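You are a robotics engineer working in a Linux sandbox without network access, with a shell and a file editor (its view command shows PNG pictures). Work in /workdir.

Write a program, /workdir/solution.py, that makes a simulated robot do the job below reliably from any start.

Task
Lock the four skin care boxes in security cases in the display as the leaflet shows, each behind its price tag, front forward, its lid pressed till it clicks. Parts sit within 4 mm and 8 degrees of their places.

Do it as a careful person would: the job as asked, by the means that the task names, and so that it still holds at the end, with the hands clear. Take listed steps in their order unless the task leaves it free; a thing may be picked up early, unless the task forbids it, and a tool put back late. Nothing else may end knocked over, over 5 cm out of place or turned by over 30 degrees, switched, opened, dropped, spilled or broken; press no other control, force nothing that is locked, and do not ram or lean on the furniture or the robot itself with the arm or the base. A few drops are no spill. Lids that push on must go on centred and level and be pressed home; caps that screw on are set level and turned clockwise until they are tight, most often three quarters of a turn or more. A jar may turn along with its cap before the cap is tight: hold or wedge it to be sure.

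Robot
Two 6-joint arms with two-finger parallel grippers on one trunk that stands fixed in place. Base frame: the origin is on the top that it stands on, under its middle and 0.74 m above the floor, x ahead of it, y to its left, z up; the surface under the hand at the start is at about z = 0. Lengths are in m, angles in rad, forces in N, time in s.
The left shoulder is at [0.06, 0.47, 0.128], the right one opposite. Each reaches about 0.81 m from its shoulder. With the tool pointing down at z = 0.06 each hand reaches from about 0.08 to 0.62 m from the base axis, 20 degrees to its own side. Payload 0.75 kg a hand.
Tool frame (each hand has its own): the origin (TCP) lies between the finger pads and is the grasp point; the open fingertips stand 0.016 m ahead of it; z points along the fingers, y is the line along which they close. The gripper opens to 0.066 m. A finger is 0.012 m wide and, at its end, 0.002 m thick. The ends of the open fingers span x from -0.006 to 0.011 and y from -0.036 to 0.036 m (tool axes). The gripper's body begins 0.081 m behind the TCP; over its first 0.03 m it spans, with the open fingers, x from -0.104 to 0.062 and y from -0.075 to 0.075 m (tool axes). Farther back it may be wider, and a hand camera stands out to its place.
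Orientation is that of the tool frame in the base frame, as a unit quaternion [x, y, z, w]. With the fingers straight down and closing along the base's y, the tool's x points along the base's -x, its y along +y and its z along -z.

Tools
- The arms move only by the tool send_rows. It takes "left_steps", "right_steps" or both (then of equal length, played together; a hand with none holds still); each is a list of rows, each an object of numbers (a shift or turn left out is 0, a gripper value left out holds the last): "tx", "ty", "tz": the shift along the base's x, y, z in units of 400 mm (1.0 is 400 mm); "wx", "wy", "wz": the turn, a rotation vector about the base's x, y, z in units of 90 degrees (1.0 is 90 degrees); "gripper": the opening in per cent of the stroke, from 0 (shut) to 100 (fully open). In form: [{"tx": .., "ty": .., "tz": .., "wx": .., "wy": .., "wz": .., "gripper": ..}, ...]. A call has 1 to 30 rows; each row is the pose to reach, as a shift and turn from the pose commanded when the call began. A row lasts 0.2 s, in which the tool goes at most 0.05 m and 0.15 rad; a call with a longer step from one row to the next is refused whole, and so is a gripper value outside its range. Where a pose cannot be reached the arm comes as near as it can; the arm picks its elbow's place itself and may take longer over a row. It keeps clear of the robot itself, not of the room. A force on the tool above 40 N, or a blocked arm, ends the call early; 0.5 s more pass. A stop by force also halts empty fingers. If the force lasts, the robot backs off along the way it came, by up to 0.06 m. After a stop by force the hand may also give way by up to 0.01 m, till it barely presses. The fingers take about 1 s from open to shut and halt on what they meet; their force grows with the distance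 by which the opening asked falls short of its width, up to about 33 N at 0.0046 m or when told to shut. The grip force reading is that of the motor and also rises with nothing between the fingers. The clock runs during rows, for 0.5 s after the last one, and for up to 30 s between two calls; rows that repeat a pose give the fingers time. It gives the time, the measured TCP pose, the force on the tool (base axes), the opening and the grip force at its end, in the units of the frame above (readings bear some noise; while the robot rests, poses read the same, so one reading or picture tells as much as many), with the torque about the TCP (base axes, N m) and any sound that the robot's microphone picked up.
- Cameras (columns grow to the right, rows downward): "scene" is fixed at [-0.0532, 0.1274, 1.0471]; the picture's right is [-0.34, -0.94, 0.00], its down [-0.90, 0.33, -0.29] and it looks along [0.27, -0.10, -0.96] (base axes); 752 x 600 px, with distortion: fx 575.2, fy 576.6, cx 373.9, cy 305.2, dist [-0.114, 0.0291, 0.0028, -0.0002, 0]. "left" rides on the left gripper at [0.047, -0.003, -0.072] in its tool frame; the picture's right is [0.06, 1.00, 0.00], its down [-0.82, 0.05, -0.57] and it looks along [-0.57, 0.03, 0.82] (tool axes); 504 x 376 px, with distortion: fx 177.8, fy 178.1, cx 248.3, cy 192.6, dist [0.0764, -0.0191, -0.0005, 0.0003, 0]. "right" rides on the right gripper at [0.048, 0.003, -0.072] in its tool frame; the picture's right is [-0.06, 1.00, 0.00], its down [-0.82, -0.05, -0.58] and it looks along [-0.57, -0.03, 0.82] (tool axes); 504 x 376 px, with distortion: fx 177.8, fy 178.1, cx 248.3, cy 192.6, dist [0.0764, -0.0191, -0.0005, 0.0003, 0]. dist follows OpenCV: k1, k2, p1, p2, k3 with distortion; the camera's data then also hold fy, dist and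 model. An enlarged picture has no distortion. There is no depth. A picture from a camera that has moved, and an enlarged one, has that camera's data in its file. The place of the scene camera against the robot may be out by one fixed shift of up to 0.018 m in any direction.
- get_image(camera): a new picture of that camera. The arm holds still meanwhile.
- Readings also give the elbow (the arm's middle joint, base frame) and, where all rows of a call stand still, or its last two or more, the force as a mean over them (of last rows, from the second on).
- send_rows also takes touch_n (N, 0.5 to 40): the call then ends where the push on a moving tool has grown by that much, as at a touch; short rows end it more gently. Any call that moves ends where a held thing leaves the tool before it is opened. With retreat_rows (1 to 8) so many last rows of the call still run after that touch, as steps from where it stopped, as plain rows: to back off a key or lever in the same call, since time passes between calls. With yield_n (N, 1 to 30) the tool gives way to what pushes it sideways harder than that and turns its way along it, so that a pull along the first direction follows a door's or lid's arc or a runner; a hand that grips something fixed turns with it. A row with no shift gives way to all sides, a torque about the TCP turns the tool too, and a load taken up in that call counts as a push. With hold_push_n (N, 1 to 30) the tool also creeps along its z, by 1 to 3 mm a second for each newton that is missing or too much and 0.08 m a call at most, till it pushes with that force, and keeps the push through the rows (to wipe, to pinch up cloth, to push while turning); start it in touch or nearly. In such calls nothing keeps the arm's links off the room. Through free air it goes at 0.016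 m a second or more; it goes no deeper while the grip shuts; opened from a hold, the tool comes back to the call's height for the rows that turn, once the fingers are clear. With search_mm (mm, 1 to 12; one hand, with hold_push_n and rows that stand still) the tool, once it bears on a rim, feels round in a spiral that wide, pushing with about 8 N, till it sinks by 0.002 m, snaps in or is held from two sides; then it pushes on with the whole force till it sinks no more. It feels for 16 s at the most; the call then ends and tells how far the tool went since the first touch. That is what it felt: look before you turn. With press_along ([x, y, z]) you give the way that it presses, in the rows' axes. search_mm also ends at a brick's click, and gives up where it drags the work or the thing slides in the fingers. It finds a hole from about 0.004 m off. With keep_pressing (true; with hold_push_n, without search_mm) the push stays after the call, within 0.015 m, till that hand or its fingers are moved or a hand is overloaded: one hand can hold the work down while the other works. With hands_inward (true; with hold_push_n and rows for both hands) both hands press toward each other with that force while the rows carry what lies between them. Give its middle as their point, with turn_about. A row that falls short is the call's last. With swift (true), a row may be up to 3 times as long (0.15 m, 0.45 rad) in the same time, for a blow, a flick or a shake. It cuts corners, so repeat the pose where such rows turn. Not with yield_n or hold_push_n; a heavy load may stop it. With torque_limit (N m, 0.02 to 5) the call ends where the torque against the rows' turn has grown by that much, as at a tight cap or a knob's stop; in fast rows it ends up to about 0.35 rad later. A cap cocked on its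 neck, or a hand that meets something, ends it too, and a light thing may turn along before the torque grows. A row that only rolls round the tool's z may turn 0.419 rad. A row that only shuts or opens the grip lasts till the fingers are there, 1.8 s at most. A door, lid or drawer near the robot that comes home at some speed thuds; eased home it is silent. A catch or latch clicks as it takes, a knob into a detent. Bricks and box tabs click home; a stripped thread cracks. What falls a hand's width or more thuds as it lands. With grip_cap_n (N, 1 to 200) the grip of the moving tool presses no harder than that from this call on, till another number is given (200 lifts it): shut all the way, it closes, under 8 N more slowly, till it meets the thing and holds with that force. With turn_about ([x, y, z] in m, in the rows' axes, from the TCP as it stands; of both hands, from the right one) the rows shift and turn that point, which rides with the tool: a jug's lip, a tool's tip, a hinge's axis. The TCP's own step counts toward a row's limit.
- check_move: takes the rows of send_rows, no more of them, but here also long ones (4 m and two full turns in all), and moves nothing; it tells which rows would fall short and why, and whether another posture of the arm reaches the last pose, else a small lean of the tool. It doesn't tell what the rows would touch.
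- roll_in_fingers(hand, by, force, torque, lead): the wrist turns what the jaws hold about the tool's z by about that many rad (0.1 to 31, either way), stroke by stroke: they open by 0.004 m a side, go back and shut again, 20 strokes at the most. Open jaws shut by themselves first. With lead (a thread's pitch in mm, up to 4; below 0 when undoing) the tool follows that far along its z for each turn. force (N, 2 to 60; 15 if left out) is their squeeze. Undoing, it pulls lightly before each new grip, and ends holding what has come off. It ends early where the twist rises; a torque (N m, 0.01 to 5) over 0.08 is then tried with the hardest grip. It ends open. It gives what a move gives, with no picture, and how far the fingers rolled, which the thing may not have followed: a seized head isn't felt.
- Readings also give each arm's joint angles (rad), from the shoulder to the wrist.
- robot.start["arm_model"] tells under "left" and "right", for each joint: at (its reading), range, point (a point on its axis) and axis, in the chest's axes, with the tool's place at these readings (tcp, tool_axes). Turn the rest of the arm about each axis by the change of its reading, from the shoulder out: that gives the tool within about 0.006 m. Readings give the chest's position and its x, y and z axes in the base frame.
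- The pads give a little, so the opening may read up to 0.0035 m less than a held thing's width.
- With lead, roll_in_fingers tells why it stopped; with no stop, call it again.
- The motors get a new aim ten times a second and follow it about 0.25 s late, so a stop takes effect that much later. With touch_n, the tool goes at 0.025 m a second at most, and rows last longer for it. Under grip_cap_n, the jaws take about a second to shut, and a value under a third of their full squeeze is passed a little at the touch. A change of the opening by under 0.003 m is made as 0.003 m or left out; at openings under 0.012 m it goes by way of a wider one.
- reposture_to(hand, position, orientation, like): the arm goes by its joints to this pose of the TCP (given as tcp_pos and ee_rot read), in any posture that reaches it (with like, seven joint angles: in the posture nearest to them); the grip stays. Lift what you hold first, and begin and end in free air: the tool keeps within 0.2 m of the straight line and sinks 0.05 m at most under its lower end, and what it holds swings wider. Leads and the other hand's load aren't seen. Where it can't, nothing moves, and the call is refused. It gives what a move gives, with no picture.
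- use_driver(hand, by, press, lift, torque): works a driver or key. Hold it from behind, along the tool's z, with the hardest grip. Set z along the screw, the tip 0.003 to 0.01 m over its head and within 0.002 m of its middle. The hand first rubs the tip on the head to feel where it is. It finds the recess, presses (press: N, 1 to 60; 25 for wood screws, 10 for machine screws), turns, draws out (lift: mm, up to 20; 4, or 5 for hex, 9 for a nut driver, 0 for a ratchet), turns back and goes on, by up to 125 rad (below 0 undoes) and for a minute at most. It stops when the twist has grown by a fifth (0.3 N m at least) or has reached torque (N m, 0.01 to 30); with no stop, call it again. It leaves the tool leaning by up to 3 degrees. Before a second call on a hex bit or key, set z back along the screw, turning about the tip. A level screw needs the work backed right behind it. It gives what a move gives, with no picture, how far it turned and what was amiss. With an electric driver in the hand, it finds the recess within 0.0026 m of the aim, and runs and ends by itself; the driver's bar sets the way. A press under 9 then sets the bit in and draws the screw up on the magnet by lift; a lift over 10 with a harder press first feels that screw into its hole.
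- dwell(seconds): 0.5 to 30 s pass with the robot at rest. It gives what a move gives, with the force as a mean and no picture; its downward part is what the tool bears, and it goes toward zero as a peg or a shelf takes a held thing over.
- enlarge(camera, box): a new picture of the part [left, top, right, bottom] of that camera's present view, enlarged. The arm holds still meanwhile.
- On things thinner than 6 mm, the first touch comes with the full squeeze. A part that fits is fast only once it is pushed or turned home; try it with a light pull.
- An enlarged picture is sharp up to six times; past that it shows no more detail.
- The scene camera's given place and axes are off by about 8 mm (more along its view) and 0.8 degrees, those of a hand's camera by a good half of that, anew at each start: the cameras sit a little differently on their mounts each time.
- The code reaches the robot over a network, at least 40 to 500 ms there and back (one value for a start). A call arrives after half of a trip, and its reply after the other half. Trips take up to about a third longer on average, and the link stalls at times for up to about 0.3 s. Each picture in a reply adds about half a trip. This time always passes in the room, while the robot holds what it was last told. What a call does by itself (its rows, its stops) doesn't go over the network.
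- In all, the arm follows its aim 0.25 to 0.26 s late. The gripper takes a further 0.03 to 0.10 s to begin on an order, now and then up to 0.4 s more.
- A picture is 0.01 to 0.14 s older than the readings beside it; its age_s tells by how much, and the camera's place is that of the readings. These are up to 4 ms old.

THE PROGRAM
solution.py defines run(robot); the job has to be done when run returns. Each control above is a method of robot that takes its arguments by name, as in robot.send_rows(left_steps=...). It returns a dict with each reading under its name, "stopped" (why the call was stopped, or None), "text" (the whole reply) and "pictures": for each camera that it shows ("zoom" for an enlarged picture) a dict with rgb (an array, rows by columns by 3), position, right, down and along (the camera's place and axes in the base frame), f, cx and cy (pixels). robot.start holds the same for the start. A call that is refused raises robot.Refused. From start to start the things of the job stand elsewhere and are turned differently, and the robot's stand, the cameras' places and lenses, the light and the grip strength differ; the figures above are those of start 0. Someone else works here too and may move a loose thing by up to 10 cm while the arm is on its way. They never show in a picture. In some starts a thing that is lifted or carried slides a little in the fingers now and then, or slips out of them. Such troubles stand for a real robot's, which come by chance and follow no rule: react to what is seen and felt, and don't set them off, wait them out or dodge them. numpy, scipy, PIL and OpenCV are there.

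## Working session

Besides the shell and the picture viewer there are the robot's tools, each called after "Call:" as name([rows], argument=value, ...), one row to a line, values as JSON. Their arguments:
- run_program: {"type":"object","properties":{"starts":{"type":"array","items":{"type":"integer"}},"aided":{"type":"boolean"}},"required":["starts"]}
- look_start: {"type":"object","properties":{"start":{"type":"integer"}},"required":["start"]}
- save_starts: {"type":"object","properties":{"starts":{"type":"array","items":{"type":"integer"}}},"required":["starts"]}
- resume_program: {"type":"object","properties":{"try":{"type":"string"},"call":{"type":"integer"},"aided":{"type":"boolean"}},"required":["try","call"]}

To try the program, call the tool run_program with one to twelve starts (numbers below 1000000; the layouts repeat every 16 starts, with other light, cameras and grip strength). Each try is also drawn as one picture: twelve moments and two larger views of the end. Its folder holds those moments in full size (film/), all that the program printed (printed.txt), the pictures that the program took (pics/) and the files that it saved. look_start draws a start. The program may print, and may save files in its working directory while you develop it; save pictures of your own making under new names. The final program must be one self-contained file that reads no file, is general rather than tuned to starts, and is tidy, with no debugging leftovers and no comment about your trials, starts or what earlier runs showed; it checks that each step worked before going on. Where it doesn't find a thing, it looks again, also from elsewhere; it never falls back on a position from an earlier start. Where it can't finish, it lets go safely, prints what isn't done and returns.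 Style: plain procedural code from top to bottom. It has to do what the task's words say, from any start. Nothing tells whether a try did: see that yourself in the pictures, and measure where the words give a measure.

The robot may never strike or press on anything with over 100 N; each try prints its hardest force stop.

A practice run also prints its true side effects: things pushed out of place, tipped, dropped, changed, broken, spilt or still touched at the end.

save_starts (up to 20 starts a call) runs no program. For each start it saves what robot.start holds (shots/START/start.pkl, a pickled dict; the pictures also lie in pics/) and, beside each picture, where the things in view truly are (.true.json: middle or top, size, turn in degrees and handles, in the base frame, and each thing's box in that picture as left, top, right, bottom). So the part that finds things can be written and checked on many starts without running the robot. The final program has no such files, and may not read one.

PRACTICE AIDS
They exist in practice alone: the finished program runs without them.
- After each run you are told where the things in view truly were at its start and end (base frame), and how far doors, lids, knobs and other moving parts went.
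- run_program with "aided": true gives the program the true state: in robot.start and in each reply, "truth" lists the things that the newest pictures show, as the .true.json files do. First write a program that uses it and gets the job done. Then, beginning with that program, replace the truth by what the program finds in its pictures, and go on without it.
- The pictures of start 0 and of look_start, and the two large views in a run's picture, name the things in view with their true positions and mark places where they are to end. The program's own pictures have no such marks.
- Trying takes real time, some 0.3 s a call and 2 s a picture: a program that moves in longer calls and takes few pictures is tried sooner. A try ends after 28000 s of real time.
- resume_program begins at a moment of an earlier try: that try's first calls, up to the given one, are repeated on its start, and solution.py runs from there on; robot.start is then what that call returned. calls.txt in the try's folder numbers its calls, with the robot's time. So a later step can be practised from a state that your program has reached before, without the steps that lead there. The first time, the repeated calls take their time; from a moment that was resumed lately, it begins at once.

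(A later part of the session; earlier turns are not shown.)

```bash
cd /workdir && cat src/20_vision* | sed -n 1,245p
```

```text
# ---------------------------------------------------------------- fitting shapes to pictures

def prepare(raw):
    """A picture without distortion, with its camera's given pose."""
    rgb = raw["rgb"].astype(np.float32)
    h, w = rgb.shape[:2]
    free = np.ones((h, w), np.uint8)
    if "dist" in raw:
        given = np.array([[raw["f"], 0, raw["cx"]], [0, raw["fy"], raw["cy"]], [0, 0, 1]])
        plain = np.array([[raw["f"], 0, raw["cx"]], [0, raw["f"], raw["cy"]], [0, 0, 1]])
        u, v = cv2.initUndistortRectifyMap(given, np.array(raw["dist"], float), None, plain, (w, h), cv2.CV_32FC1)
        rgb = cv2.remap(rgb, u, v, cv2.INTER_CUBIC, borderMode=cv2.BORDER_REPLICATE)
        free = ((u >= 0) & (u <= w - 1) & (v >= 0) & (v <= h - 1)).astype(np.uint8)
    free = cv2.erode(free, np.ones((5, 5), np.uint8), borderValue=0)
    axes = Rotation.from_matrix(np.c_[raw["right"], raw["down"], raw["along"]]).as_matrix()
    return dict(rgb=cv2.GaussianBlur(rgb, (0, 0), 0.6), free=free, f=raw["f"], barrel=raw.get("dist", [0, 0])[:2],
                centre=np.array([raw["cx"], raw["cy"]]), given=pose(raw["position"], axes))


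def project(picture, camera, points):
    """Pixels and depths of points."""
    local = (np.asarray(points) - camera[:3, 3]) @ camera[:3, :3]
    depth = np.maximum(local[..., 2], 1e-3)
    return picture["centre"] + picture["f"] * local[..., :2] / depth[..., None], depth


def pixels_at(image, uv):
    flat = uv.reshape(len(uv), -1, 2).astype(np.float32)
    values = cv2.remap(image, flat, None, cv2.INTER_LINEAR, borderMode=cv2.BORDER_REPLICATE)
    return values.reshape(uv.shape[:-1] + image.shape[2:])


def in_view(picture, uv):
    h, w = picture["free"].shape
    at = np.clip(np.rint(uv), 0, [w - 1, h - 1]).astype(int)
    return picture["free"][at[..., 1], at[..., 0]] > 0


def solid_blocks(things):
    return [(thing["pose"] @ pose(middle), size) for thing in things for middle, size in SHAPE[thing["kind"]]["blocks"]]


def hidden(eye, points, blocks, margin=-0.3 * MM):
    """Which points have one of the blocks between them and the eye."""
    result = np.zeros(len(points), bool)
    for T, size in blocks:
        start = (eye - T[:3, 3]) @ T[:3, :3]
        way = (points - eye) @ T[:3, :3] + 1e-12
        a, b = (-size / 2 - margin - start) / way, (size / 2 + margin - start) / way
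        enter, leave = np.minimum(a, b).max(axis=1), np.maximum(a, b).min(axis=1)
        result |= (enter < leave) & (leave > 0) & (enter < 1)
    return result


def visible_edges(picture, camera, thing, others=()):
    """The edge samples of a thing that the picture should show."""
    T, eye = thing["pose"], camera[:3, 3]
    shape = SHAPE[thing["kind"] + " side on" * side_on(thing, eye)]
    sight = unit(place(inverse(T), eye) - shape["point"])
    facing, beyond = (shape["normal"] * sight).sum(1), (shape["other"] * sight).sum(1)
    higher = (shape["normal"] - shape["other"]) @ T[2, :3] > 0.7
    keep = np.flatnonzero((facing > 0) & ((beyond <= 0) | (higher & (beyond > 0.1))))
    points = place(T, shape["point"][keep])
    uv, depth = project(picture, camera, points)
    good = in_view(picture, uv) & (depth > 0.02)
    if good.any():
        good[good] = ~(hidden(eye, points[good], solid_blocks([thing]))
                       | hidden(eye, points[good], solid_blocks(o for o in others if o is not thing), 0.5 * MM))
    keep, points, uv, depth = keep[good], points[good], uv[good], depth[good]
    run = project(picture, camera, points + MM * shape["along"][keep] @ T[:3, :3].T)[0] - uv
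    across = unit(run)[:, ::-1] * [-1, 1]
    inward = project(picture, camera, points + MM * shape["inward"][keep] @ T[:3, :3].T)[0] - uv
    reach = (across * inward).sum(1)
    return dict(point=shape["point"][keep], uv=uv, depth=depth, run=run, across=across * np.where(reach < 0, -1, 1)[:, None],
                colour=np.where(beyond[keep, None] <= 0, shape["outline"][keep], shape["crease"][keep]),
                width=shape["width"][keep] / MM * np.abs(reach), line=shape["width"][keep] > 0,
                sure=beyond[keep] <= 0, number=shape["number"][keep], weight=np.clip(norm(run) * 4 / 5, 0, 1))


def edge_response(picture, edges, reach):
    """How well each sample's edge shows at whole pixels from -reach to reach across it."""
    gap = np.where(edges["line"], np.clip(np.rint(edges["width"] / 2 + 1.3), 2, 6), 1).astype(int)
    pad = int(gap.max())
    steps = np.arange(-reach - pad, reach + pad + 1)
    run = unit(edges["run"]) * np.clip(norm(edges["run"]) * 0.8, 0.8, 3)[:, None]
    uv = (edges["uv"][:, None, None] + steps[:, None, None] * edges["across"][:, None, None]
          + np.arange(-2, 3)[:, None] * run[:, None, None])
    profile = np.einsum("nstc,nc->ns", pixels_at(picture["rgb"], uv), edges["colour"]) / 5
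    at = np.arange(pad, pad + 2 * reach + 1)
    inner = np.take_along_axis(profile, at + gap[:, None], axis=1)
    outer = np.take_along_axis(profile, at - gap[:, None], axis=1)
    ridge = 1.5 * (profile[:, at] - 0.65 * np.maximum(inner, outer) - 0.35 * np.minimum(inner, outer))
    response = np.where(edges["line"][:, None], ridge, inner - outer)
    return response * in_view(picture, uv[:, at, 2])


def edge_points(picture, edges, reach):
    """For each sample, the best edge within reach: its distance in pixels and how far to trust it."""
    response = edge_response(picture, edges, reach + 1)
    before, middle, after = response[:, :-2], response[:, 1:-1], response[:, 2:]
    steps = np.arange(-reach, reach + 1)
    merit = np.sqrt(np.maximum(middle, 0)) * np.exp(-0.7 * (steps / reach) ** 2)
    merit *= (middle >= before) & (middle > after) & (before != 0) & (after != 0)
    best = merit.argmax(axis=1)
    rows = np.arange(len(best))
    a, b, c = before[rows, best], middle[rows, best], after[rows, best]
    distance = steps[best] + np.clip(0.5 * (a - c) / np.minimum(a - 2 * b + c, -1e-6), -0.5, 0.5)
    return distance, np.clip((b - 2.0) / 6.0, 0, 1) * (merit[rows, best] > 0)


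def pixel_gradient(picture, camera, points, across):
    """Change of each point's pixel across its edge per metre that the point moves."""
    local = (points - camera[:3, 3]) @ camera[:3, :3]
    slope = np.c_[across, -(across * local[:, :2]).sum(1) / local[:, 2]] * (picture["f"] / local[:, 2:])
    return slope @ camera[:3, :3].T


def steady(T):
    """A camera whose pose is not to be refined."""
    return dict(pose=T, cov=spread(0.001, 0.001))


def fit(pictures, camera, things, reaches=(8, 5, 3, 2, 2), others=()):
    """Refine a camera and things on pictures of that camera.

    Each is a dict with a pose and its covariance; an optional "prior" is the pose that the covariance
    belongs to.  A thing marked "held" rides with the camera.  Refined copies come back, the things
    with "support", the share of their expected edges that was found, and "seen", the amount of them.
    """
    bodies = [dict(body) for body in [camera] + list(things)]
    priors = [body.pop("prior", body["pose"]) for body in bodies]
    trusts = [np.linalg.inv(body["cov"]) for body in bodies]
    first = bodies[0]["pose"]
    size = 6 * len(bodies)
    for reach in reaches:
        found = []
        for k, thing in enumerate(bodies[1:], 1):
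            for picture in pictures:
                edges = visible_edges(picture, bodies[0]["pose"], thing, bodies[1:] + list(others))
                if len(edges["uv"]) >= 4:
                    distance, trust = edge_points(picture, edges, reach)
                    share = np.bincount(edges["number"], edges["weight"])[edges["number"]]
                    noise = 0.3 ** 2 + (0.15 * MM * picture["f"] / edges["depth"]) ** 2
                    found.append(dict(edges, k=k, picture=picture, trust=trust, noise=noise,
                                      goal=edges["uv"] + distance[:, None] * edges["across"],
                                      worth=edges["weight"] / np.maximum(1, share / 3) / noise))
        for narrow in (1.0, 0.7, 0.5):
            H, g = np.zeros((size, size)), np.zeros(size)
            eye = bodies[0]["pose"]
            carried = eye @ inverse(first)
            for k, body in enumerate(bodies):
                block = slice(6 * k, 6 * k + 6)
                H[block, block] += trusts[k]
                g[block] += trusts[k] @ offset(carried @ priors[k] if body.get("held") else priors[k], body["pose"])
            for m in found:
                thing = bodies[m["k"]]
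                points = place(thing["pose"], m["point"])
                m["miss"] = ((m["goal"] - project(m["picture"], eye, points)[0]) * m["across"]).sum(1)
                slope = pixel_gradient(m["picture"], eye, points, m["across"])
                J = np.c_[-slope, -np.cross(points - eye[:3, 3], slope), slope, np.cross(points - thing["pose"][:3, 3], slope)]
                if thing.get("held"):
                    J[:, :6] = 0
                scale = np.maximum(0.5 * reach * narrow, 1.5 * np.sqrt(m["noise"]))
                w = m["worth"] * m["trust"] / (1 + (m["miss"] / scale) ** 2) ** 2
                at = np.r_[0:6, 6 * m["k"]:6 * m["k"] + 6]
                H[np.ix_(at, at)] += (J.T * w) @ J
                g[at] += (J.T * w) @ m["miss"]
            step = np.linalg.solve(H, g).reshape(-1, 6)
            for body, d in zip(bodies, step):
                body["pose"] = nudged(body["pose"], d)
            for thing in bodies[1:]:
                if thing.get("held"):
                    thing["pose"] = bodies[0]["pose"] @ inverse(eye) @ thing["pose"]
    cov = np.linalg.inv(H)
    for k, body in enumerate(bodies):
        own = [m for m in found if m["k"] == k]
        body["cov"] = cov[6 * k:6 * k + 6, 6 * k:6 * k + 6]
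        body["seen"] = sum(m["weight"] @ m["sure"] for m in own)
        matched = sum((m["weight"] * m["trust"]) @ (m["sure"] & (m["miss"] ** 2 < 9 * m["noise"])) for m in own)
        body["support"] = min(1, matched / max(body["seen"], 1e-6) * (1.25 if side_on(body, eye[:3, 3]) else 1))
    return bodies[0], bodies[1:]


def best_shifts(picture, edge_sets, radius, step, count=3):
    """The shifts in pixels under which the edges match the picture best, with their scores from 0 to 1."""
    edges = {key: np.concatenate([e[key] for e in edge_sets]) for key in edge_sets[0]}
    if edges["weight"].sum() < 3:
        return []
    marks = np.linspace(0, edges["weight"].sum(), int(min(edges["weight"].sum() * 1.5, 260)) + 2)[1:-1]
    edges = {key: value[np.searchsorted(np.cumsum(edges["weight"]), marks)] for key, value in edges.items()}
    if ("soft", step) not in picture:
        picture["soft", step] = cv2.GaussianBlur(picture["rgb"], (0, 0), 0.55 * step)
    ticks = np.arange(-int(radius / step), int(radius / step) + 1) * step
    shifts = np.stack(np.meshgrid(ticks, ticks), axis=-1)
    uv = (edges["uv"][:, None] + shifts.reshape(-1, 2)).astype(np.float32)
    gap = np.where(edges["line"], np.maximum(edges["width"] / 2 + 1.3, 1.3 * step), max(1, 0.7 * step))
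    side = (gap[:, None] * edges["across"])[:, None].astype(np.float32)
    inner, middle, outer = [(pixels_at(picture["soft", step], uv + s * side) @ edges["colour"][:, :, None].astype(np.float32))[..., 0]
                            for s in (1, 0, -1)]
    response = np.where(edges["line"][:, None], 2 * (middle - 0.65 * np.maximum(inner, outer) - 0.35 * np.minimum(inner, outer)), inner - outer)
    score = np.where(in_view(picture, uv), np.tanh(np.maximum(response, -5) / 10), 0.1).mean(axis=0).reshape(len(ticks), -1)
    score = (score * (1 - 0.15 * (norm(shifts) / radius) ** 2)).astype(np.float32)
    peaks = np.argwhere(score >= cv2.dilate(score, np.ones((5, 5), np.uint8)))
    peaks = sorted(peaks, key=lambda at: -score[at[0], at[1]])[:count]
    return [(shifts[i, j], float(score[i, j])) for i, j in peaks]


def swung(picture, camera, uv, shift):
    """The camera turned so that what it shows at uv moves by shift."""
    before, after = [unit(np.r_[at - picture["centre"], picture["f"]]) for at in (uv, uv + shift)]
    return nudged(camera, np.r_[0, 0, 0, camera[:3, :3] @ np.cross(after, before)])


def align(picture, camera, things, others, blur):
    """Fit a camera whose aim may be out by so many pixels; the best fit comes back."""
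    eye = camera["pose"]
    guesses = [(0, eye)]
    if blur > 4:
        step = max(2, round(blur / 12))
        roll = 2 * np.sqrt(eye[:3, 2] @ camera["cov"][3:, 3:] @ eye[:3, 2])
        guesses = []
        for turn in np.arange(-int(roll / 0.04), int(roll / 0.04) + 1) * 0.04:
            rolled = eye @ pose(R=rot_z(turn))
            edges = [visible_edges(picture, rolled, thing, others) for thing in things if not thing.get("held")]
            for shift, score in best_shifts(picture, edges, blur, step) if edges else []:
                middle = np.concatenate([e["uv"] for e in edges]).mean(axis=0)
                guesses.append((score, swung(picture, rolled, middle, shift)))
        guesses = sorted(guesses, key=lambda guess: -guess[0])[:4] or [(0, eye)]
    fits = []
    for _, guess in guesses:
        start = [dict(thing, pose=guess @ inverse(eye) @ thing["pose"]) if thing.get("held") else thing for thing in things]
        fits.append(fit([picture], dict(camera, pose=guess, prior=eye), start, (8, 6, 4, 3, 2, 2) if blur > 4 else (5, 3, 2, 2), others))
        if match(fits[-1][1]) > 0.75:
            break
    return max(fits, key=lambda result: match(result[1]))


def match(things):
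    """The share of the expected edges of these fitted things that was found, if they are enough to go by."""
    seen = np.array([min(thing["seen"], 60) * (not thing.get("held")) for thing in things])
    return seen @ [thing["support"] for thing in things] / max(seen.sum(), 14)
```

```bash
cd /workdir && grep -n -A22 "PRESS" runs/038_start135/log.txt | tail -75 | head -60 | cut -c1-300; grep -n "FITS\|cross\|FOUND\|SURVEY" runs/038_start135/log.txt | cut -c1-330 | head -40
```

```text
112:  PRESS [ 8 -1 20]* [3 1 4]
113-  L074 #237 t=371 l ok 0.1s arm[ -0.1  -0.5  -0.1 |-0.01 -0.17 -0.12] d:0.83/123 s:0.74/38 dc:0.92/6 tl:0.95/9 wl:0.55/82 wc:1.00/14 tc:1.00/17
114-  PUT slot 1 [ -0.3   0.0   0.0 |-0.00  0.00 -0.02]
115-PICK #249 t=371 wide lid [ 0.165 -0.281  0.017] right tilt 0 cost 0.0 slot 2 
116-  L075 #254 t=391 r ok 0.1s arm[ -1.7   0.7   0.4 |-0.54  0.18  0.18] d:0.62/74 dc:0.11/7 sf:0.88/28 tl:0.98/11 wl:0.99/78 wc:0.93/5
117-  L076 #256 t=393 r ok 0.1s arm[  0.2  -0.1   0.0 |-0.04  0.00  0.02] d:0.60/58 sf:1.00/8 wl:0.99/81
118-  gripped 53.4 force 33
119-  L077 #259 t=400 r ok 0.1s arm[  0.8  -0.2  -1.1 | 0.42 -0.05 -0.17] inhand[  0.2  -0.0   0.1 |-0.32  0.18  0.14] goal[  1.0  -1.4  44.5 | 1.02  0.03 -0.46] d:0.84/52 s:0.91/27 sf:0.16/4 tl:0.95/10 wl:0.80/26 tc:0.82/13 *wl:0.98/75
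120-  L078 #261 t=402 r ok 0.1s arm[ -0.0  -0.4   0.3 | 0.06  0.00 -0.04] inhand[ -0.0   0.0  -0.0 |-0.07 -0.17  0.03] goal[ -0.9  -0.3  23.8 |-0.39  0.27  0.23] d:0.88/49 s:0.93/29 tl:0.96/13 wl:0.88/45 tc:0.87/14 *wl:0.87/75
121-  L079 #263 t=404 r ok 0.1s arm[  0.1  -0.1   0.0 |-0.06 -0.05 -0.01] inhand[ -0.0  -0.0  -0.0 | 0.19  0.01 -0.01] goal[ -0.9  -0.5  26.3 |-0.23 -0.04 -0.09] d:0.85/49 s:0.93/28 tl:0.96/12 wl:0.87/43 tc:0.92/14 *wl:0.85/75
122-  L080 #265 t=406 r ok 0.1s arm[  0.2  -0.0  -0.1 | 0.03 -0.04 -0.07] inhand[  0.0  -0.0  -0.0 | 0.03  0.01  0.01] goal[ -0.8  -0.8  18.4 |-0.13 -0.19 -0.13] d:0.85/47 s:0.92/29 tl:0.92/11 wl:0.87/48 tc:0.90/14 *wl:0.85/75
123-  L081 #267 t=408 r ok 0.1s arm[ -0.3   0.0  -0.4 | 0.04 -0.07  0.10] inhand[ -0.0   0.0  -0.0 |-0.06 -0.14  0.02] goal[  0.0  -0.1   9.9 |-0.09  0.10  0.21] d:0.82/44 s:0.69/30 tl:0.94/12 wl:0.89/52 tc:0.93/13 *wl:0.82/75
124-  L082 #269 t=410 r ok 0.1s arm[  0.3   0.2   0.2 |-0.11  0.07 -0.04] inhand[ -0.0   0.0   0.0 |-0.06 -0.08 -0.03] goal[ -0.0  -0.3   1.0 |-0.20  0.30  0.24] d:0.85/44 s:0.90/18 tl:1.00/12 wl:0.89/56 tc:0.95/14 *wl:0.81/75
125-   #270 t=412 send_rows   heard: snap
126:  PRESS [ 5  0 22]* [ 4 -1  5]
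127-  L083 #274 t=416 r ok 0.1s arm[ -0.2   0.4   0.2 | 0.06  0.12 -0.09] d:0.88/101 s:0.94/27 sf:0.27/9 tl:0.99/26 wl:0.88/52 wl:0.66/82 tc:0.87/13
128-  PUT slot 2 [  0.8   0.8   0.0 |-0.00 -0.00 -0.04]
129-PICK #282 t=416 tall lid [ 0.421 -0.348  0.017] right tilt -0 cost 0.0 slot 3 
130-  L084 #284 t=424 r ok 0.0s arm[  0.8  -1.7  -0.7 |-0.17 -0.18  0.13] tl:1.00/68
131-  L085 #286 t=426 r ok 0.0s arm[ -0.2   0.1  -0.1 | 0.03 -0.04 -0.03] tl:1.00/68
132-  L086 #288 t=428 r ok 0.0s arm[  0.5   0.2   0.1 | 0.01 -0.13  0.04] tl:0.97/71
133-  gripped 47.3 force 33
134-  L087 #291 t=435 r ok 0.2s arm[ -1.0   0.4  -0.2 | 0.01  0.35 -0.04] inhand[ -0.2  -0.0   5.7 |-0.08  0.31  0.01] goal[ -2.3   0.9  31.8 |-0.46  0.53 -0.74] d:0.83/102 s:0.94/20 tl:0.98/18 wl:0.70/35 wl:0.19/14 tc:1.00/7 *tl:0.99/61
135-  L088 #293 t=437 r ok 0.3s arm[  0.1   0.1   0.2 | 0.04  0.02  0.08] inhand[ -0.0   0.0   0.1 | 0.03 -0.05  0.06] goal[ -1.1   0.7  27.5 |-0.11  0.23  0.08] d:0.82/105 s:0.93/20 tl:0.98/19 wl:0.60/35 wl:0.35/19 tc:0.81/10 *tl:0.97/61
136-  L089 #295 t=439 r ok 0.2s arm[ -0.1   0.1  -0.1 |-0.04  0.03 -0.13] inhand[ -0.0   0.0   0.0 |-0.08 -0.09  0.03] goal[ -0.5   0.2  27.2 |-0.05  0.33  0.08] d:0.85/104 s:0.93/20 tl:0.99/19 wl:0.57/35 wl:0.39/20 tc:0.84/10 *tl:0.96/61
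137-  L090 #297 t=441 r ok 0.2s arm[ -0.3   0.2   0.1 | 0.01  0.08 -0.05] inhand[  0.1  -0.0  -0.1 | 0.03  0.28 -0.00] goal[  1.1  -0.5  17.3 |-0.47  0.04  0.22] d:0.86/100 s:0.91/20 tl:0.98/20 wl:0.72/35 wl:0.48/28 tc:0.82/10 *tl:0.82/61
138-  L091 #299 t=443 r ok 0.2s arm[  0.4  -0.1   0.1 |-0.12 -0.21  0.07] inhand[ -0.0   0.0   0.0 |-0.05 -0.07  0.01] goal[  1.4   0.3  13.0 | 0.04 -0.04 -0.06] d:0.82/98 s:0.92/21 tl:0.98/18 wl:0.82/35 wl:0.52/31 tc:0.80/10 *tl:0.88/61
139-  L092 #301 t=445 r ok 0.6s arm[ -0.3   0.2   0.1 | 0.02  0.06  0.04] inhand[  0.0  -0.0  -0.0 | 0.09  0.07 -0.02] goal[  0.0  -0.5  13.1 |-0.34  0.10 -0.06] d:0.84/97 s:0.91/21 tl:0.98/19 wl:0.84/35 wl:0.50/32 tc:0.77/10 *tl:0.80/61
140-  L093 #303 t=448 r ok 0.5s arm[  0.1  -0.0  -0.2 | 0.04 -0.02 -0.00] inhand[  0.0   0.0  -0.1 |-0.10 -0.07  0.01] goal[  0.2   0.5   2.4 |-0.18 -0.06 -0.21] d:0.80/96 s:0.95/22 tl:0.98/19 wl:0.82/36 wl:0.76/42 tc:0.82/10 *tl:0.73/61
141-   #304 t=450 send_rows   heard: snap
142:  PRESS [ 5 -2 25]* [-4  0  2]
143-  L094 #308 t=454 r ok 0.2s arm[ -0.4  -0.5   0.7 | 0.05 -0.01  0.09] d:0.88/135 s:0.89/20 tl:1.00/26 wl:0.55/34 wl:0.54/41 tl:0.75/68 tc:0.98/10
144-  PUT slot 3 [  0.7   0.7  -0.0 |-0.00  0.00 -0.26]
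145-PICK #312 t=454 tall lid [0.126 0.25  0.018] left tilt 0 cost 0.0 slot 0 
146-  L095 #317 t=472 l ok 0.1s arm[  0.2   1.9  -1.2 |-0.50  0.20  0.12] d:0.75/89 sf:0.86/7 tl:0.96/69 wl:0.81/13
147-  L096 #319 t=474 l ok 0.0s arm[  0.0  -0.4   0.3 | 0.03  0.20  0.04] d:0.70/40 tl:0.98/71
148-  L097 #321 t=476 l ok 0.0s arm[  0.1  -0.2   0.3 |-0.01  0.01  0.02] d:0.68/38 tl:0.97/71
149-  gripped 47.3 force 33
150-  L098 #325 t=487 l ok 0.1s arm[ -0.2  -0.4  -0.9 | 0.22 -0.09 -0.05] inhand[  0.1   0.1   0.1 | 0.10  0.74  0.10] goal[  0.8   1.1  37.5 |-0.34  0.00  0.29] d:0.96/55 s:0.36/6 wl:0.60/23 tc:1.00/9 *tl:0.90/60
151-  L099 #327 t=489 l ok 0.1s arm[ -0.3  -0.2  -0.0 |-0.00  0.03  0.04] inhand[  0.0   0.0  -0.0 | 0.03  0.06 -0.01] goal[  0.0   0.6  29.0 |-0.10  0.02  0.23] d:0.98/56 s:0.08/5 wl:0.61/23 tc:1.00/9 *tl:0.87/60
152-  L100 #329 t=491 l ok 0.1s arm[ -0.1  -0.2   0.1 | 0.11 -0.03  0.12] inhand[ -0.1  -0.1   0.0 | 0.07 -0.36 -0.21] goal[ -0.2   0.0  18.1 | 0.35 -0.04  0.49] d:0.98/52 s:0.01/4 wl:0.55/22 *tl:1.00/60
153-  L101 #331 t=492 l ok 0.2s arm[  0.1  -0.2   0.2 | 0.07 -0.00  0.09] inhand[  0.1   0.0  -0.0 | 0.08  0.16  0.13] goal[  0.1  -0.2  12.6 | 0.20 -0.00 -0.19] d:0.98/43 s:0.06/3 wl:0.54/21 *tl:0.98/60
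154-  L102 #333 t=495 l ok 0.1s arm[  0.0  -0.1  -0.1 | 0.20 -0.04 -0.01] inhand[  0.0  -0.0  -0.0 |-0.02 -0.04 -0.10] goal[ -0.2  -0.2   3.2 | 0.26  0.18 -0.13] d:0.97/36 wl:0.74/21 *tl:0.99/60
155-   #335 t=498 send_rows   heard: snap
156:  PRESS [ 5 -3 20] [ 6 -2 34]* [ 0 -2 -2]
157-  L103 #339 t=502 l ok 0.0s arm[  0.2  -0.2   0.8 |-0.13  0.02 -0.12] d:1.00/44 tl:0.98/68 wl:0.45/23
158-  PUT slot 0 [ -0.0  -0.4  -0.0 |-0.00  0.00 -0.29]
159-  FITS1 wide lid 33s m0.56 z60 t165a err[  4 -15  -7]/0 | m0.55 z90 t169a err[-10  25  23]/0 | m0.53 z77 t14a err[ 2 12 10]/0
160-VISIT #353 [0.269 0.001 0.06 ]
161-  L104 #356 t=557 l ok 0.1s arm[ -0.6   0.5   0.4 |-0.27  0.15  0.04] d:0.88/83 nc:0.99/10 tl:0.90/36 wc:0.21/6
162-    cross m0.56 z60 t165a err[  4 -15  -7]/0 -> m0.53 z64 t179a err[-1 -1 -3]/0
163-    cross m0.55 z90 t169a err[-10  25  23]/0 -> m0.43 z68 t159a err[-7 -4  1]/0
164-    cross m0.53 z77 t14a err[ 2 12 10]/0 -> m0.62 z67 t2a err[ 0 -1  0]/0
165-    cross m0.51 z-12 t25a err[  13 -111  -79]/0 -> m0.36 z49 t23a err[  3 -31 -18]/0
166-    cross m0.48 z65 t124a err[ -5 -10  -2]/0 -> m0.32 z50 t117a err[ -5 -25 -17]/0
167-    cross m0.48 z67 t119a err[-5 -6  0]/0 -> m0.34 z116 t110a err[-12 -31  49]/0
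168-  FOUND wide lid [0.265 0.015 0.067] m0.62 z67 t2a err[ 0 -1  0]/0 slot None
169-SURVEY #359 33.6s d(265,60,13) s(265,176,61) nc(266,104,43)!missed dc(266,16,43) sf(266,-57,61) tl(265,177,103) wl(265,15,67) wl(266,16,67) tl(265,-57,103) wc(265,104,33) wc(266,17,33) tc(265,-57,51) tc(266,177,51) []
170-VISIT #359 [0.266 0.104 0.043]
171-  L105 #362 t=578 l ok 0.3s arm[ -0.3  -0.1   0.1 | 0.23 -0.25 -0.37] d:0.51/171 nc:0.00/27 tl:0.94/43 wl:0.44/36 wl:0.97/28 tl:0.99/56 wc:0.02/27
4:SURVEY #14 0.1s d(265,60,13) s(170,-153,49) nc(328,-279,31) dc(385,140,31) sf(330,490,49) tl(125,249,17) wl(268,389,17) wl(165,-279,17) tl(420,-345,17) wc(347,310,25) wc(362,-72,25) tc(377,-179,43) ['tall case']
11:  FOUND tall case [0.361 0.421 0.043] m0.93 z43 t0 err[2 1 0]/0 slot None
159:  FITS1 wide lid 33s m0.56 z60 t165a err[  4 -15  -7]/0 | m0.55 z90 t169a err[-10  25  23]/0 | m0.53 z77 t14a err[ 2 12 10]/0
162:    cross m0.56 z60 t165a err[  4 -15  -7]/0 -> m0.53 z64 t179a err[-1 -1 -3]/0
163:    cross m0.55 z90 t169a err[-10  25  23]/0 -> m0.43 z68 t159a err[-7 -4  1]/0
164:    cross m0.53 z77 t14a err[ 2 12 10]/0 -> m0.62 z67 t2a err[ 0 -1  0]/0
165:    cross m0.51 z-12 t25a err[  13 -111  -79]/0 -> m0.36 z49 t23a err[  3 -31 -18]/0
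166:    cross m0.48 z65 t124a err[ -5 -10  -2]/0 -> m0.32 z50 t117a err[ -5 -25 -17]/0
167:    cross m0.48 z67 t119a err[-5 -6  0]/0 -> m0.34 z116 t110a err[-12 -31  49]/0
168:  FOUND wide lid [0.265 0.015 0.067] m0.62 z67 t2a err[ 0 -1  0]/0 slot None
169:SURVEY #359 33.6s d(265,60,13) s(265,176,61) nc(266,104,43)!missed dc(266,16,43) sf(266,-57,61) tl(265,177,103) wl(265,15,67) wl(266,16,67) tl(265,-57,103) wc(265,104,33) wc(266,17,33) tc(265,-57,51) tc(266,177,51) []
172:  FITS2 night cream 17s 
173:  FITS3 wide case 50s m0.32 z50 t95a err[-15  13  17]/0 | m0.32 z43 t133a err[ -8 -17  10]/0 | m0.31 z60 t135a err[-17  14  27]/0
176:    cross m0.32 z50 t95a err[-15  13  17]/0 -> m0.23 z9 t97a err[-12 -31 -24]/0
177:    cross m0.32 z43 t133a err[ -8 -17  10]/0 -> m0.19 z35 t129a err[ -8 -25   2]/0
178:    cross m0.31 z60 t135a err[-17  14  27]/0 -> m0.18 z85 t133a err[-20  42  52]/0
179:    cross m0.31 z57 t95a err[-16  39  24]/0 -> m0.23 z105 t99a err[-23  92  72]/0
180:SURVEY #384 67.8s d(265,60,13) s(265,176,61) nc(266,104,43)!lost dc(266,16,43) sf(266,-57,61) tl(265,178,103) wl(265,15,67) wl(266,16,67) tl(266,-57,103) wc(265,104,33)!missed wc(266,17,33) tc(265,-57,51) tc(266,177,51) ['night cream']
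183:  FITS4 night cream 16s 
184:  FITS5 wide case 48s m0.37 z57 t128a err[-298  -24   24]/0 | m0.34 z60 t130a err[-17  11  27]/0 | m0.33 z46 t95a err[-15   8  13]/0
187:SURVEY #401 64.4s d(265,60,13) s(265,176,61) nc(266,104,43)!lost dc(266,16,43) sf(266,-57,61) tl(264,178,103) wl(265,15,67) wl(265,15,67) tl(266,-57,103) wc(265,104,33)!lost wc(266,17,33) tc(265,-57,51) tc(266,177,51) ['night cream', 'wide case']
```

```bash
cd /workdir && sed -n '/L096/,$p' runs/038_start126/log.txt | cut -c1-240 | head -90
```

```text
  L096 #448 t=478 r FAIL 0.0s arm[  0.2  -0.0   0.5 |-0.08  0.03  0.08] inhand[  0.1   0.0  -0.0 | 0.04 -0.14 -0.16] goal[  0.7  -4.2  12.6 |-0.81  0.30  0.02] *wl:0.93/74
  L097 #452 t=483 r ok 0.0s arm[ -0.5   0.5   0.1 |-0.04 -0.37  0.07] wl:1.00/85
  PUT slot None [  1.7  -1.3   0.0 | 0.00  0.01 -0.50]
PICK #482 t=483 wide lid [ 0.302 -0.081  0.017] right tilt 0 cost 0.0 slot 2 read
  L098 #484 t=493 r ok 0.0s arm[  0.0   0.1   0.3 | 0.05  0.43 -0.08] wl:1.00/82
  L099 #486 t=495 r ok 0.0s arm[  0.2  -0.1  -0.6 |-0.09 -0.45  0.04] wl:0.99/80
  gripped 53.4 force 27
  SLID 0.5s [ -1.7   0.1   0.4 | 0.38 17.82  0.65]
  L100 #489 t=502 r ok 0.7s arm[  0.3   0.6  -0.7 |-0.09  0.24 -0.12] inhand[ -1.7   0.1   0.4 | 0.40 17.84  0.74] goal[ -0.3   5.4  43.5 |-16.99 -0.59 -0.87] d:0.52/64 s:0.86/27 sf:0.00/5 wl:0.78/37 tl:0.93/13 tc:0.94/13 *wl:0.84/76
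  TROUBLE the wide lid slid in the fingers
  L101 #492 t=506 r ok 0.3s arm[ -0.1  -1.1   0.7 | 0.15  0.10  0.04] inhand[ -0.2  -0.0   0.1 | 0.07  1.06  0.00] goal[ -0.5   4.6  87.0 |-18.06 -0.25 -0.75] d:0.61/64 s:0.86/23 sf:0.20/9 tl:1.00/15 wc:0.00/11 tc:0.09/11 tc:0.94/13 *wl:0.9
  L102 #494 t=512 r FAIL 0.0s arm[ -0.0   0.4   0.0 |-0.02 -0.05  0.06] inhand[  0.1  -0.0  -0.1 |-0.02 -0.21 -0.13] goal[ -0.5  -1.0  11.8 |-0.35 -0.09  0.40] *wl:0.93/75
  L103 #498 t=518 r ok 0.0s arm[  0.0   0.2   0.2 |-0.01 -0.39  0.03] wl:0.99/85
  PUT slot None [  0.3  -0.3  -0.0 | 0.00  0.01 -0.04]
PICK #528 t=518 tall lid [ 0.286 -0.476  0.017] right tilt -0 cost 0.0 slot 3 
  L104 #530 t=530 r ok 0.0s arm[  0.6  -0.2  -0.0 |-0.02  0.05 -0.03] tl:0.99/68
  L105 #532 t=532 r ok 0.0s arm[  0.4  -0.2   0.4 |-0.17 -0.31  0.05] tl:0.99/70
  L106 #534 t=534 r ok 0.0s arm[ -0.0   0.1   0.1 | 0.00  0.01  0.00] tl:0.97/69
  gripped 47.3 force 28
  L107 #537 t=541 r ok 0.1s arm[ -0.8  -0.4  -0.4 |-0.43  0.30 -0.12] inhand[  0.1   0.0   0.1 | 0.08  0.57  0.19] goal[ -1.3  -0.2  37.2 |-0.66  0.93 -0.61] d:0.95/181 dc:0.91/26 sf:0.22/3 wl:0.74/58 wl:1.00/10 wc:0.95/18 *tl:0.96/59
  L108 #539 t=542 r ok 0.1s arm[  0.2  -0.0   0.1 |-0.08 -0.04  0.08] inhand[ -0.0   0.0   0.0 |-0.08 -0.05 -0.06] goal[  0.1   0.5  30.2 | 0.02  0.03 -0.24] d:0.94/187 dc:0.91/27 sf:0.24/4 wl:0.78/54 wl:1.00/11 wc:0.95/18 *tl:0.98/59
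  L109 #541 t=544 r ok 0.1s arm[  0.1  -0.4   0.1 | 0.13  0.06 -0.02] inhand[ -0.0  -0.0   0.0 | 0.07  0.16 -0.02] goal[  0.1  -0.3  18.9 | 0.08  0.25 -0.01] d:0.97/182 dc:0.90/25 sf:0.23/4 wl:0.77/42 wl:1.00/12 wc:0.89/19 *tl:0.99/59
  L110 #543 t=546 r ok 0.1s arm[ -0.0  -0.5   0.0 | 0.07 -0.04 -0.01] inhand[  0.1   0.0  -0.1 |-0.13  0.90  0.03] goal[  0.8  -2.9  14.7 | 0.05  0.64  0.17] d:0.94/176 dc:0.94/25 sf:0.26/4 wl:0.72/35 wl:0.95/11 wc:0.95/19 *tl:0.95/60
  L111 #545 t=548 r ok 0.1s arm[ -0.2  -0.1   0.0 | 0.13  0.01 -0.07] inhand[  0.1  -0.0  -0.2 |-0.23  1.80 -0.14] goal[  1.5  -3.3  14.3 | 0.19  1.52 -0.24] d:0.81/175 dc:0.90/28 sf:0.15/4 wl:0.61/33 wl:0.95/9 wc:0.90/20 *tl:0.94/61
  L112 #547 t=549 r ok 0.1s arm[ -0.2  -0.1  -0.1 | 0.05 -0.09 -0.01] inhand[  0.0  -0.0  -0.3 |-0.37  1.83 -0.06] goal[  2.2  -3.1  14.2 | 0.26  1.61 -0.32] d:0.95/228 dc:0.83/31 sf:0.38/6 wl:0.66/32 wl:0.78/8 wc:0.86/21 *tl:0.93/61
  L113 #549 t=551 r ok 0.1s arm[  0.0  -0.2   0.1 |-0.06 -0.02  0.06] inhand[  0.0  -0.0  -0.3 |-0.25  1.83 -0.01] goal[  2.1  -2.7  14.5 | 0.11  1.30 -0.28] d:0.89/127 dc:0.79/33 sf:0.15/8 wl:0.82/22 wl:1.00/5 wc:0.83/22 *tl:0.93/62
  L114 #551 t=553 r ok 0.2s arm[ -0.3  -0.2  -0.1 | 0.02 -0.06  0.01] inhand[ -0.0  -0.1  -0.4 |-0.16  2.78 -0.06] goal[  2.6  -1.9  15.2 | 0.21  2.37 -0.61] d:0.87/125 dc:0.80/32 sf:0.18/10 wl:0.85/20 wl:1.00/4 wc:0.73/22 tc:0.87/7 *tl:0.9
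  L115 #553 t=554 r ok 0.1s arm[  0.1  -0.3   0.0 | 0.03  0.12 -0.07] inhand[ -0.1  -0.0  -0.6 |-0.05  0.62  0.05] goal[  0.8  -2.3  14.4 |-0.23  0.51 -0.09] d:0.87/124 dc:0.74/33 sf:0.24/11 wl:0.89/19 wl:1.00/3 wc:0.71/24 *tl:0.92/63
  L116 #555 t=556 r ok 0.3s arm[  0.0   0.2  -0.1 | 0.02 -0.12  0.06] inhand[  0.0   0.1  -0.1 | 0.09 -0.33 -0.10] goal[ -1.3   1.4  13.7 | 0.35 -0.06  0.24] d:0.88/129 dc:0.16/29 sf:0.09/10 wl:0.79/23 wl:0.84/6 wc:0.70/19 *tl:0.87/63
  L117 #557 t=558 r ok 0.3s arm[  0.1  -0.0   0.4 | 0.01  0.01 -0.05] inhand[ -0.0   0.0   0.1 | 0.12 -0.16  0.20] goal[ -1.0   0.4  12.8 | 0.18  0.13 -0.15] d:0.87/128 dc:0.20/29 sf:0.12/9 wl:0.82/21 wl:0.85/6 wc:0.72/19 *tl:0.90/63
  L118 #559 t=560 r ok 0.3s arm[ -0.1  -0.1   0.0 | 0.08 -0.02  0.01] inhand[ -0.2  -0.4  -1.5 |-2.85  1.20  0.23] goal[  0.7  -0.4  10.9 | 4.30  1.18 -0.35] d:0.84/121 dc:0.27/32 sf:0.10/11 wl:0.85/21 wl:0.88/4 wc:0.68/19 *tl:0.91/63
  L119 #561 t=562 r ok 0.3s arm[  0.1  -0.3  -0.1 | 0.02  0.05 -0.05] inhand[ -0.2  -0.2  -1.7 |-1.89  0.52  0.37] goal[  1.3  -0.8   9.6 | 6.61  1.49 -0.51] d:0.83/117 dc:0.35/33 sf:0.24/12 wl:0.89/18 wl:1.00/4 wc:0.48/21 *tl:0.94/64
  TROUBLE the tall lid does not go in
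  L120 #564 t=566 r ok 0.3s arm[ -0.1   1.7  -0.5 |-0.41  0.16  0.03] inhand[  0.0   0.0  -0.3 |-0.05 -0.14  0.09] goal[ -0.8   0.8  51.1 | 6.49  1.90 -0.42] d:0.82/140 dc:0.87/26 sf:0.21/13 wl:0.65/63 wc:0.70/22 tc:0.33/12 *tl:0.98/63
  L121 #566 t=571 r ok 0.2s arm[  1.1   0.9  -1.0 | 0.12 -0.05  0.11] inhand[  0.1   0.0   0.0 |-0.06  0.00 -0.08] goal[ -4.4   3.8  25.5 |-0.58  0.07  0.43] d:0.82/58 s:0.45/17 wl:0.51/15 tc:1.00/11 *tl:0.98/63
  L122 #568 t=573 r ok 0.1s arm[  0.2   0.3  -0.2 |-0.08  0.02  0.01] inhand[ -0.0   0.0   0.0 | 0.02 -0.02 -0.04] goal[ -1.7   3.4  29.0 | 0.51  0.09  0.46] d:0.88/61 s:0.38/17 wl:0.53/15 tc:1.00/11 *tl:0.97/63
  L123 #570 t=574 r ok 0.2s arm[  0.1   0.1   0.0 |-0.11 -0.03  0.01] inhand[  0.1   0.0  -0.0 |-0.01  0.07  0.01] goal[ -2.4  -0.7  26.9 |-0.73  0.32  0.27] d:0.84/57 s:0.13/13 wl:0.55/18 tc:1.00/9 *tl:0.91/63
  L124 #572 t=576 r ok 0.1s arm[ -0.1   0.1   0.0 |-0.04  0.01  0.01] inhand[ -0.0  -0.0   0.0 | 0.04 -0.11 -0.05] goal[ -1.3   2.7  27.9 | 0.41  0.25 -0.03] d:0.88/62 s:0.37/16 wl:0.52/15 tc:1.00/11 *tl:0.97/63
  L125 #574 t=578 r ok 0.1s arm[  0.0  -1.8  -0.0 |-0.12  0.03  0.02] inhand[  0.0  -0.0  -0.0 |-0.05  0.08 -0.00] goal[ -0.3  -3.1  26.4 |-0.61  0.33 -0.13] d:0.97/44 s:0.07/10 wl:0.77/20 *tl:0.89/63
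  L126 #576 t=579 r ok 0.2s arm[ -0.1   2.0   0.2 | 0.22  0.05 -0.06] inhand[  0.0   0.0  -0.0 | 0.06 -0.03  0.02] goal[ -5.0   4.6  29.9 | 1.02  0.17  0.41] d:0.78/61 s:0.27/18 wl:0.49/15 tc:1.00/12 *tl:0.97/63
  L127 #578 t=581 r ok 0.2s arm[  0.2  -0.1   0.1 |-0.09 -0.02 -0.00] inhand[ -0.0   0.0   0.0 | 0.03 -0.05  0.01] goal[  0.2  -1.3  29.3 |-0.31  0.19 -0.23] d:0.86/60 s:0.19/12 wl:0.62/18 tc:1.00/9 *tl:0.92/63
  L128 #580 t=583 r ok 0.2s arm[ -0.3  -0.4   0.1 | 0.03 -0.08  0.02] inhand[  0.0  -0.0  -0.0 | 0.06 -0.00 -0.02] goal[  1.5   1.1   8.3 |-0.93  0.04 -0.08] d:0.87/59 s:0.11/10 wl:0.62/17 *tl:1.00/63
  L129 #582 t=585 r ok 0.1s arm[ -0.1  -2.0  -0.1 |-0.07 -0.06  0.04] inhand[ -0.1   0.1   0.1 |-0.14 -0.16  0.22] goal[  0.8   0.1   9.4 | 0.31  0.15 -0.08] d:0.95/45 s:0.11/12 wl:0.74/19 *tl:1.00/63
  SLID 0.4s [ -0.6   0.1  -0.5 | 1.81  7.85  0.52]
  L130 #584 t=587 r ok 0.6s arm[  0.2  -1.0  -0.1 |-0.03 -0.07  0.03] inhand[ -0.6   0.0  -0.5 | 1.90  7.81  0.59] goal[ -1.3   2.0   2.0 |-7.31 -1.46 -1.59] d:0.83/52 s:0.15/10 wl:0.64/17 *tl:1.00/62
  TROUBLE the tall lid slid in the fingers
  L131 #587 t=591 r ok 0.1s arm[ -0.1   2.5  -0.6 | 0.33  0.24 -0.01] inhand[  0.0   0.0   0.0 | 0.01 -0.12 -0.10] goal[ -2.3   5.7  55.1 |-6.54 -1.54 -0.91] d:0.91/69 s:0.39/17 wl:0.41/13 tc:1.00/17 *tl:0.94/62
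  TROUBLE no way to move the tall lid
  L132 #590 t=594 r ok 0.1s arm[ -0.1   0.2   0.2 |-0.05  0.00  0.06] inhand[ -0.0   0.0   0.0 | 0.05 -0.04 -0.03] goal[ -2.9   6.0  56.7 |-7.37 -1.43 -0.89] d:0.93/68 s:0.42/17 wl:0.52/14 tc:1.00/14 *tl:0.96/62
  TROUBLE no way to move the tall lid
  L133 #593 t=596 r ok 0.1s arm[  0.1   0.1  -0.2 |-0.03  0.09  0.07] inhand[  0.0   0.0  -0.0 |-0.03 -0.03  0.01] goal[ -2.8   7.4  59.8 |-7.78 -1.05 -0.84] d:0.91/71 s:0.52/18 wl:0.44/13 tc:1.00/18 *tl:0.96/62
  TROUBLE no way to move the tall lid
  L134 #596 t=599 r ok 0.1s arm[  0.5   0.1  -0.1 | 0.01 -0.02 -0.05] inhand[ -0.0  -0.0   0.0 | 0.05 -0.01 -0.03] goal[ -3.0   7.6  65.2 |-8.26 -0.83 -1.03] d:0.85/70 s:0.51/17 wl:0.39/13 tc:1.00/19 *tl:0.98/62
  TROUBLE no way to move the tall lid
  L135 #599 t=602 r ok 0.1s arm[ -0.1  -0.2   0.1 |-0.01  0.03  0.01] inhand[ -0.0  -0.0  -0.0 |-0.07 -0.01 -0.01] goal[ -3.0   7.0  73.4 |-8.68 -0.85 -0.59] d:0.84/69 s:0.58/18 wl:0.51/14 tc:1.00/19 *tl:0.98/62
  TROUBLE no way to move the tall lid
  L136 #602 t=605 r ok 0.1s arm[ -0.2  -0.0  -0.2 | 0.04  0.03 -0.06] inhand[  0.0   0.0  -0.0 |-0.01 -0.02 -0.05] goal[ -3.0   6.9  82.6 |-8.47 -0.82 -0.60] d:0.86/70 s:0.61/17 wl:0.42/14 tc:1.00/21 *tl:0.96/62
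  TROUBLE no way to move the tall lid
  L137 #605 t=608 r ok 0.1s arm[ -0.2   0.1   0.2 | 0.03 -0.02 -0.06] inhand[  0.0   0.0  -0.0 |-0.11 -0.11 -0.12] goal[ -3.0   7.3  90.5 |-8.34 -0.75 -0.47] d:0.85/71 s:0.67/18 wl:0.55/14 tc:1.00/23 *tl:0.91/62
  TROUBLE no way to move the tall lid
  L138 #608 t=611 r ok 0.1s arm[ -0.0  -0.1   0.1 | 0.04 -0.04 -0.01] inhand[ -0.0  -0.0   0.0 | 0.04  0.01 -0.01] goal[ -2.4   8.0  98.5 |-8.72 -0.87 -0.69] d:0.86/69 s:0.71/19 wl:0.43/13 tc:1.00/23 *tl:0.91/62
  TROUBLE no way to move the tall lid
  L139 #611 t=613 r ok 0.1s arm[  0.1  -0.3   0.1 | 0.06 -0.04  0.04] inhand[  0.0   0.0  -0.0 |-0.10 -0.06 -0.06] goal[ -2.6   7.7 108.6 |-8.60 -0.84 -0.46] d:0.88/72 s:0.61/21 wl:0.28/14 tc:1.00/24 *tl:0.91/62
  TROUBLE no way to move the tall lid
  L140 #614 t=616 r ok 0.1s arm[ -0.0   0.1   0.5 | 0.10 -0.03 -0.02] inhand[ -0.0   0.0   0.0 | 0.06 -0.00 -0.04] goal[ -2.7   5.9 116.1 |-8.58 -0.86 -0.43] d:0.87/71 s:0.61/21 wl:0.14/13 tc:1.00/24 *tl:0.92/62
  TROUBLE no way to move the tall lid
  L141 #617 t=619 r ok 0.1s arm[  0.1  -0.3  -0.4 |-0.12  0.08  0.06] inhand[  0.0   0.0  -0.0 |-0.03  0.00 -0.02] goal[ -4.2   0.9 120.8 |-9.12 -0.86 -0.41] d:0.89/70 s:0.72/19 wl:0.38/17 tc:1.00/21 *tl:0.90/62
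  TROUBLE no way to move the tall lid
  L142 #620 t=622 r ok 0.1s arm[  0.1   0.0  -0.1 | 0.00  0.01  0.05] inhand[  0.0   0.0  -0.0 | 0.02 -0.00 -0.03] goal[ -4.7  -3.2 128.8 |-9.11 -0.85 -0.41] d:0.87/71 s:0.69/17 wl:0.32/18 tc:1.00/20 *tl:0.90/62
  TROUBLE no way to move the tall lid
  L143 #623 t=624 r ok 0.1s arm[  0.2  -0.0  -0.1 | 0.02  0.02 -0.00] inhand[ -0.0  -0.0   0.0 | 0.11  0.04  0.05] goal[ -5.8  -8.8 135.0 |-9.45 -0.79 -0.50] d:0.87/70 s:0.61/14 wl:0.34/21 tc:1.00/17 *tl:0.92/62
  TROUBLE no way to move the tall lid
  L144 #626 t=627 r ok 0.1s arm[  0.1   0.3   0.3 | 0.21 -0.02  0.04] inhand[  0.0   0.0  -0.1 |-0.27 -0.20 -0.17] goal[ -6.8 -17.2 161.4 |-7.26 -0.89 -0.37] d:0.90/73 s:0.70/17 wl:0.39/23 tc:1.00/17 *tl:0.89/62
  TROUBLE no way to move the tall lid
  L145 #629 t=630 r ok 0.1s arm[ -0.2  -0.2  -0.6 |-0.12  0.07 -0.02] inhand[ -0.0   0.0   0.0 | 0.09  0.04 -0.01] goal[ -8.0 -23.5 167.0 |-7.91 -0.93 -0.33] d:0.92/68 s:0.62/13 wl:0.54/32 tc:1.00/15 *tl:0.89/62
  TROUBLE no way to move the tall lid
  L146 #632 t=633 r ok 0.1s arm[ -0.2  -0.3   0.2 |-0.05  0.06 -0.00] inhand[ -0.0  -0.0   0.0 |-0.04 -0.02  0.01] goal[ -9.2 -29.8 175.2 |-8.02 -0.90 -0.38] d:0.88/68 s:0.60/12 wl:0.57/37 tc:1.00/13 *tl:0.89/62
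  TROUBLE no way to move the tall lid
  L147 #635 t=636 r ok 0.1s arm[  0.3  -0.0  -0.1 | 0.03 -0.10 -0.03] inhand[  0.0   0.0  -0.0 |-0.03 -0.04 -0.04] goal[ -9.7 -34.2 178.8 |-8.45 -0.66 -0.41] d:0.88/65 s:0.56/10 wl:0.59/45 tc:1.00/11 *tl:0.89/62
  TROUBLE no way to move the tall lid
  L148 #638 t=639 r ok 0.1s arm[ -0.4  -0.3  -0.1 |-0.00  0.03  0.03] inhand[ -0.0  -0.0   0.0 | 0.13  0.08  0.01] goal[-10.7 -39.5 187.2 |-8.03 -0.91 -0.43] d:0.94/65 s:0.58/5 wl:0.59/45 tc:1.00/9 *tl:0.88/62
  TROUBLE no way to move the tall lid
  L149 #641 t=642 r ok 0.1s arm[  0.0   0.1   0.0 | 0.11 -0.05 -0.02] inhand[ -0.0   0.0  -0.0 |-0.05 -0.09 -0.02] goal[-11.0 -44.6 196.7 |-7.52 -0.91 -0.40] d:0.94/60 s:0.53/5 wl:0.60/44 tc:1.00/9 *tl:0.87/62
  TROUBLE no way to move the tall lid
  L150 #644 t=644 r ok 0.1s arm[ -0.1  -0.2  -0.0 |-0.07  0.04  0.01] inhand[  0.0  -0.0  -0.0 |-0.01 -0.01 -0.03] goal[-11.7 -49.8 202.8 |-7.59 -0.87 -0.35] d:0.95/59 s:0.41/4 wl:0.58/45 tc:1.00/9 *tl:0.87/62
  TROUBLE no way to move the tall lid
  L151 #647 t=647 r ok 0.1s arm[ -0.1   0.0   0.2 | 0.01 -0.00  0.02] inhand[ -0.0   0.0   0.0 | 0.03 -0.00 -0.02] goal[-12.2 -53.9 210.8 |-7.08 -1.05 -0.41] d:0.95/59 s:0.49/4 wl:0.59/44 tc:1.00/8 *tl:0.88/62
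  TROUBLE no way to move the tall lid
  L152 #650 t=650 r ok 0.1s arm[ -0.1   0.3   0.1 | 0.06 -0.03  0.03] inhand[ -0.0  -0.0   0.0 | 0.11  0.04  0.03] goal[-13.2 -59.2 217.5 |-7.06 -1.18 -0.43] d:0.99/59 s:0.35/4 wl:0.59/44 tc:1.00/7 *tl:0.88/62
  TROUBLE no way to move the tall lid
```

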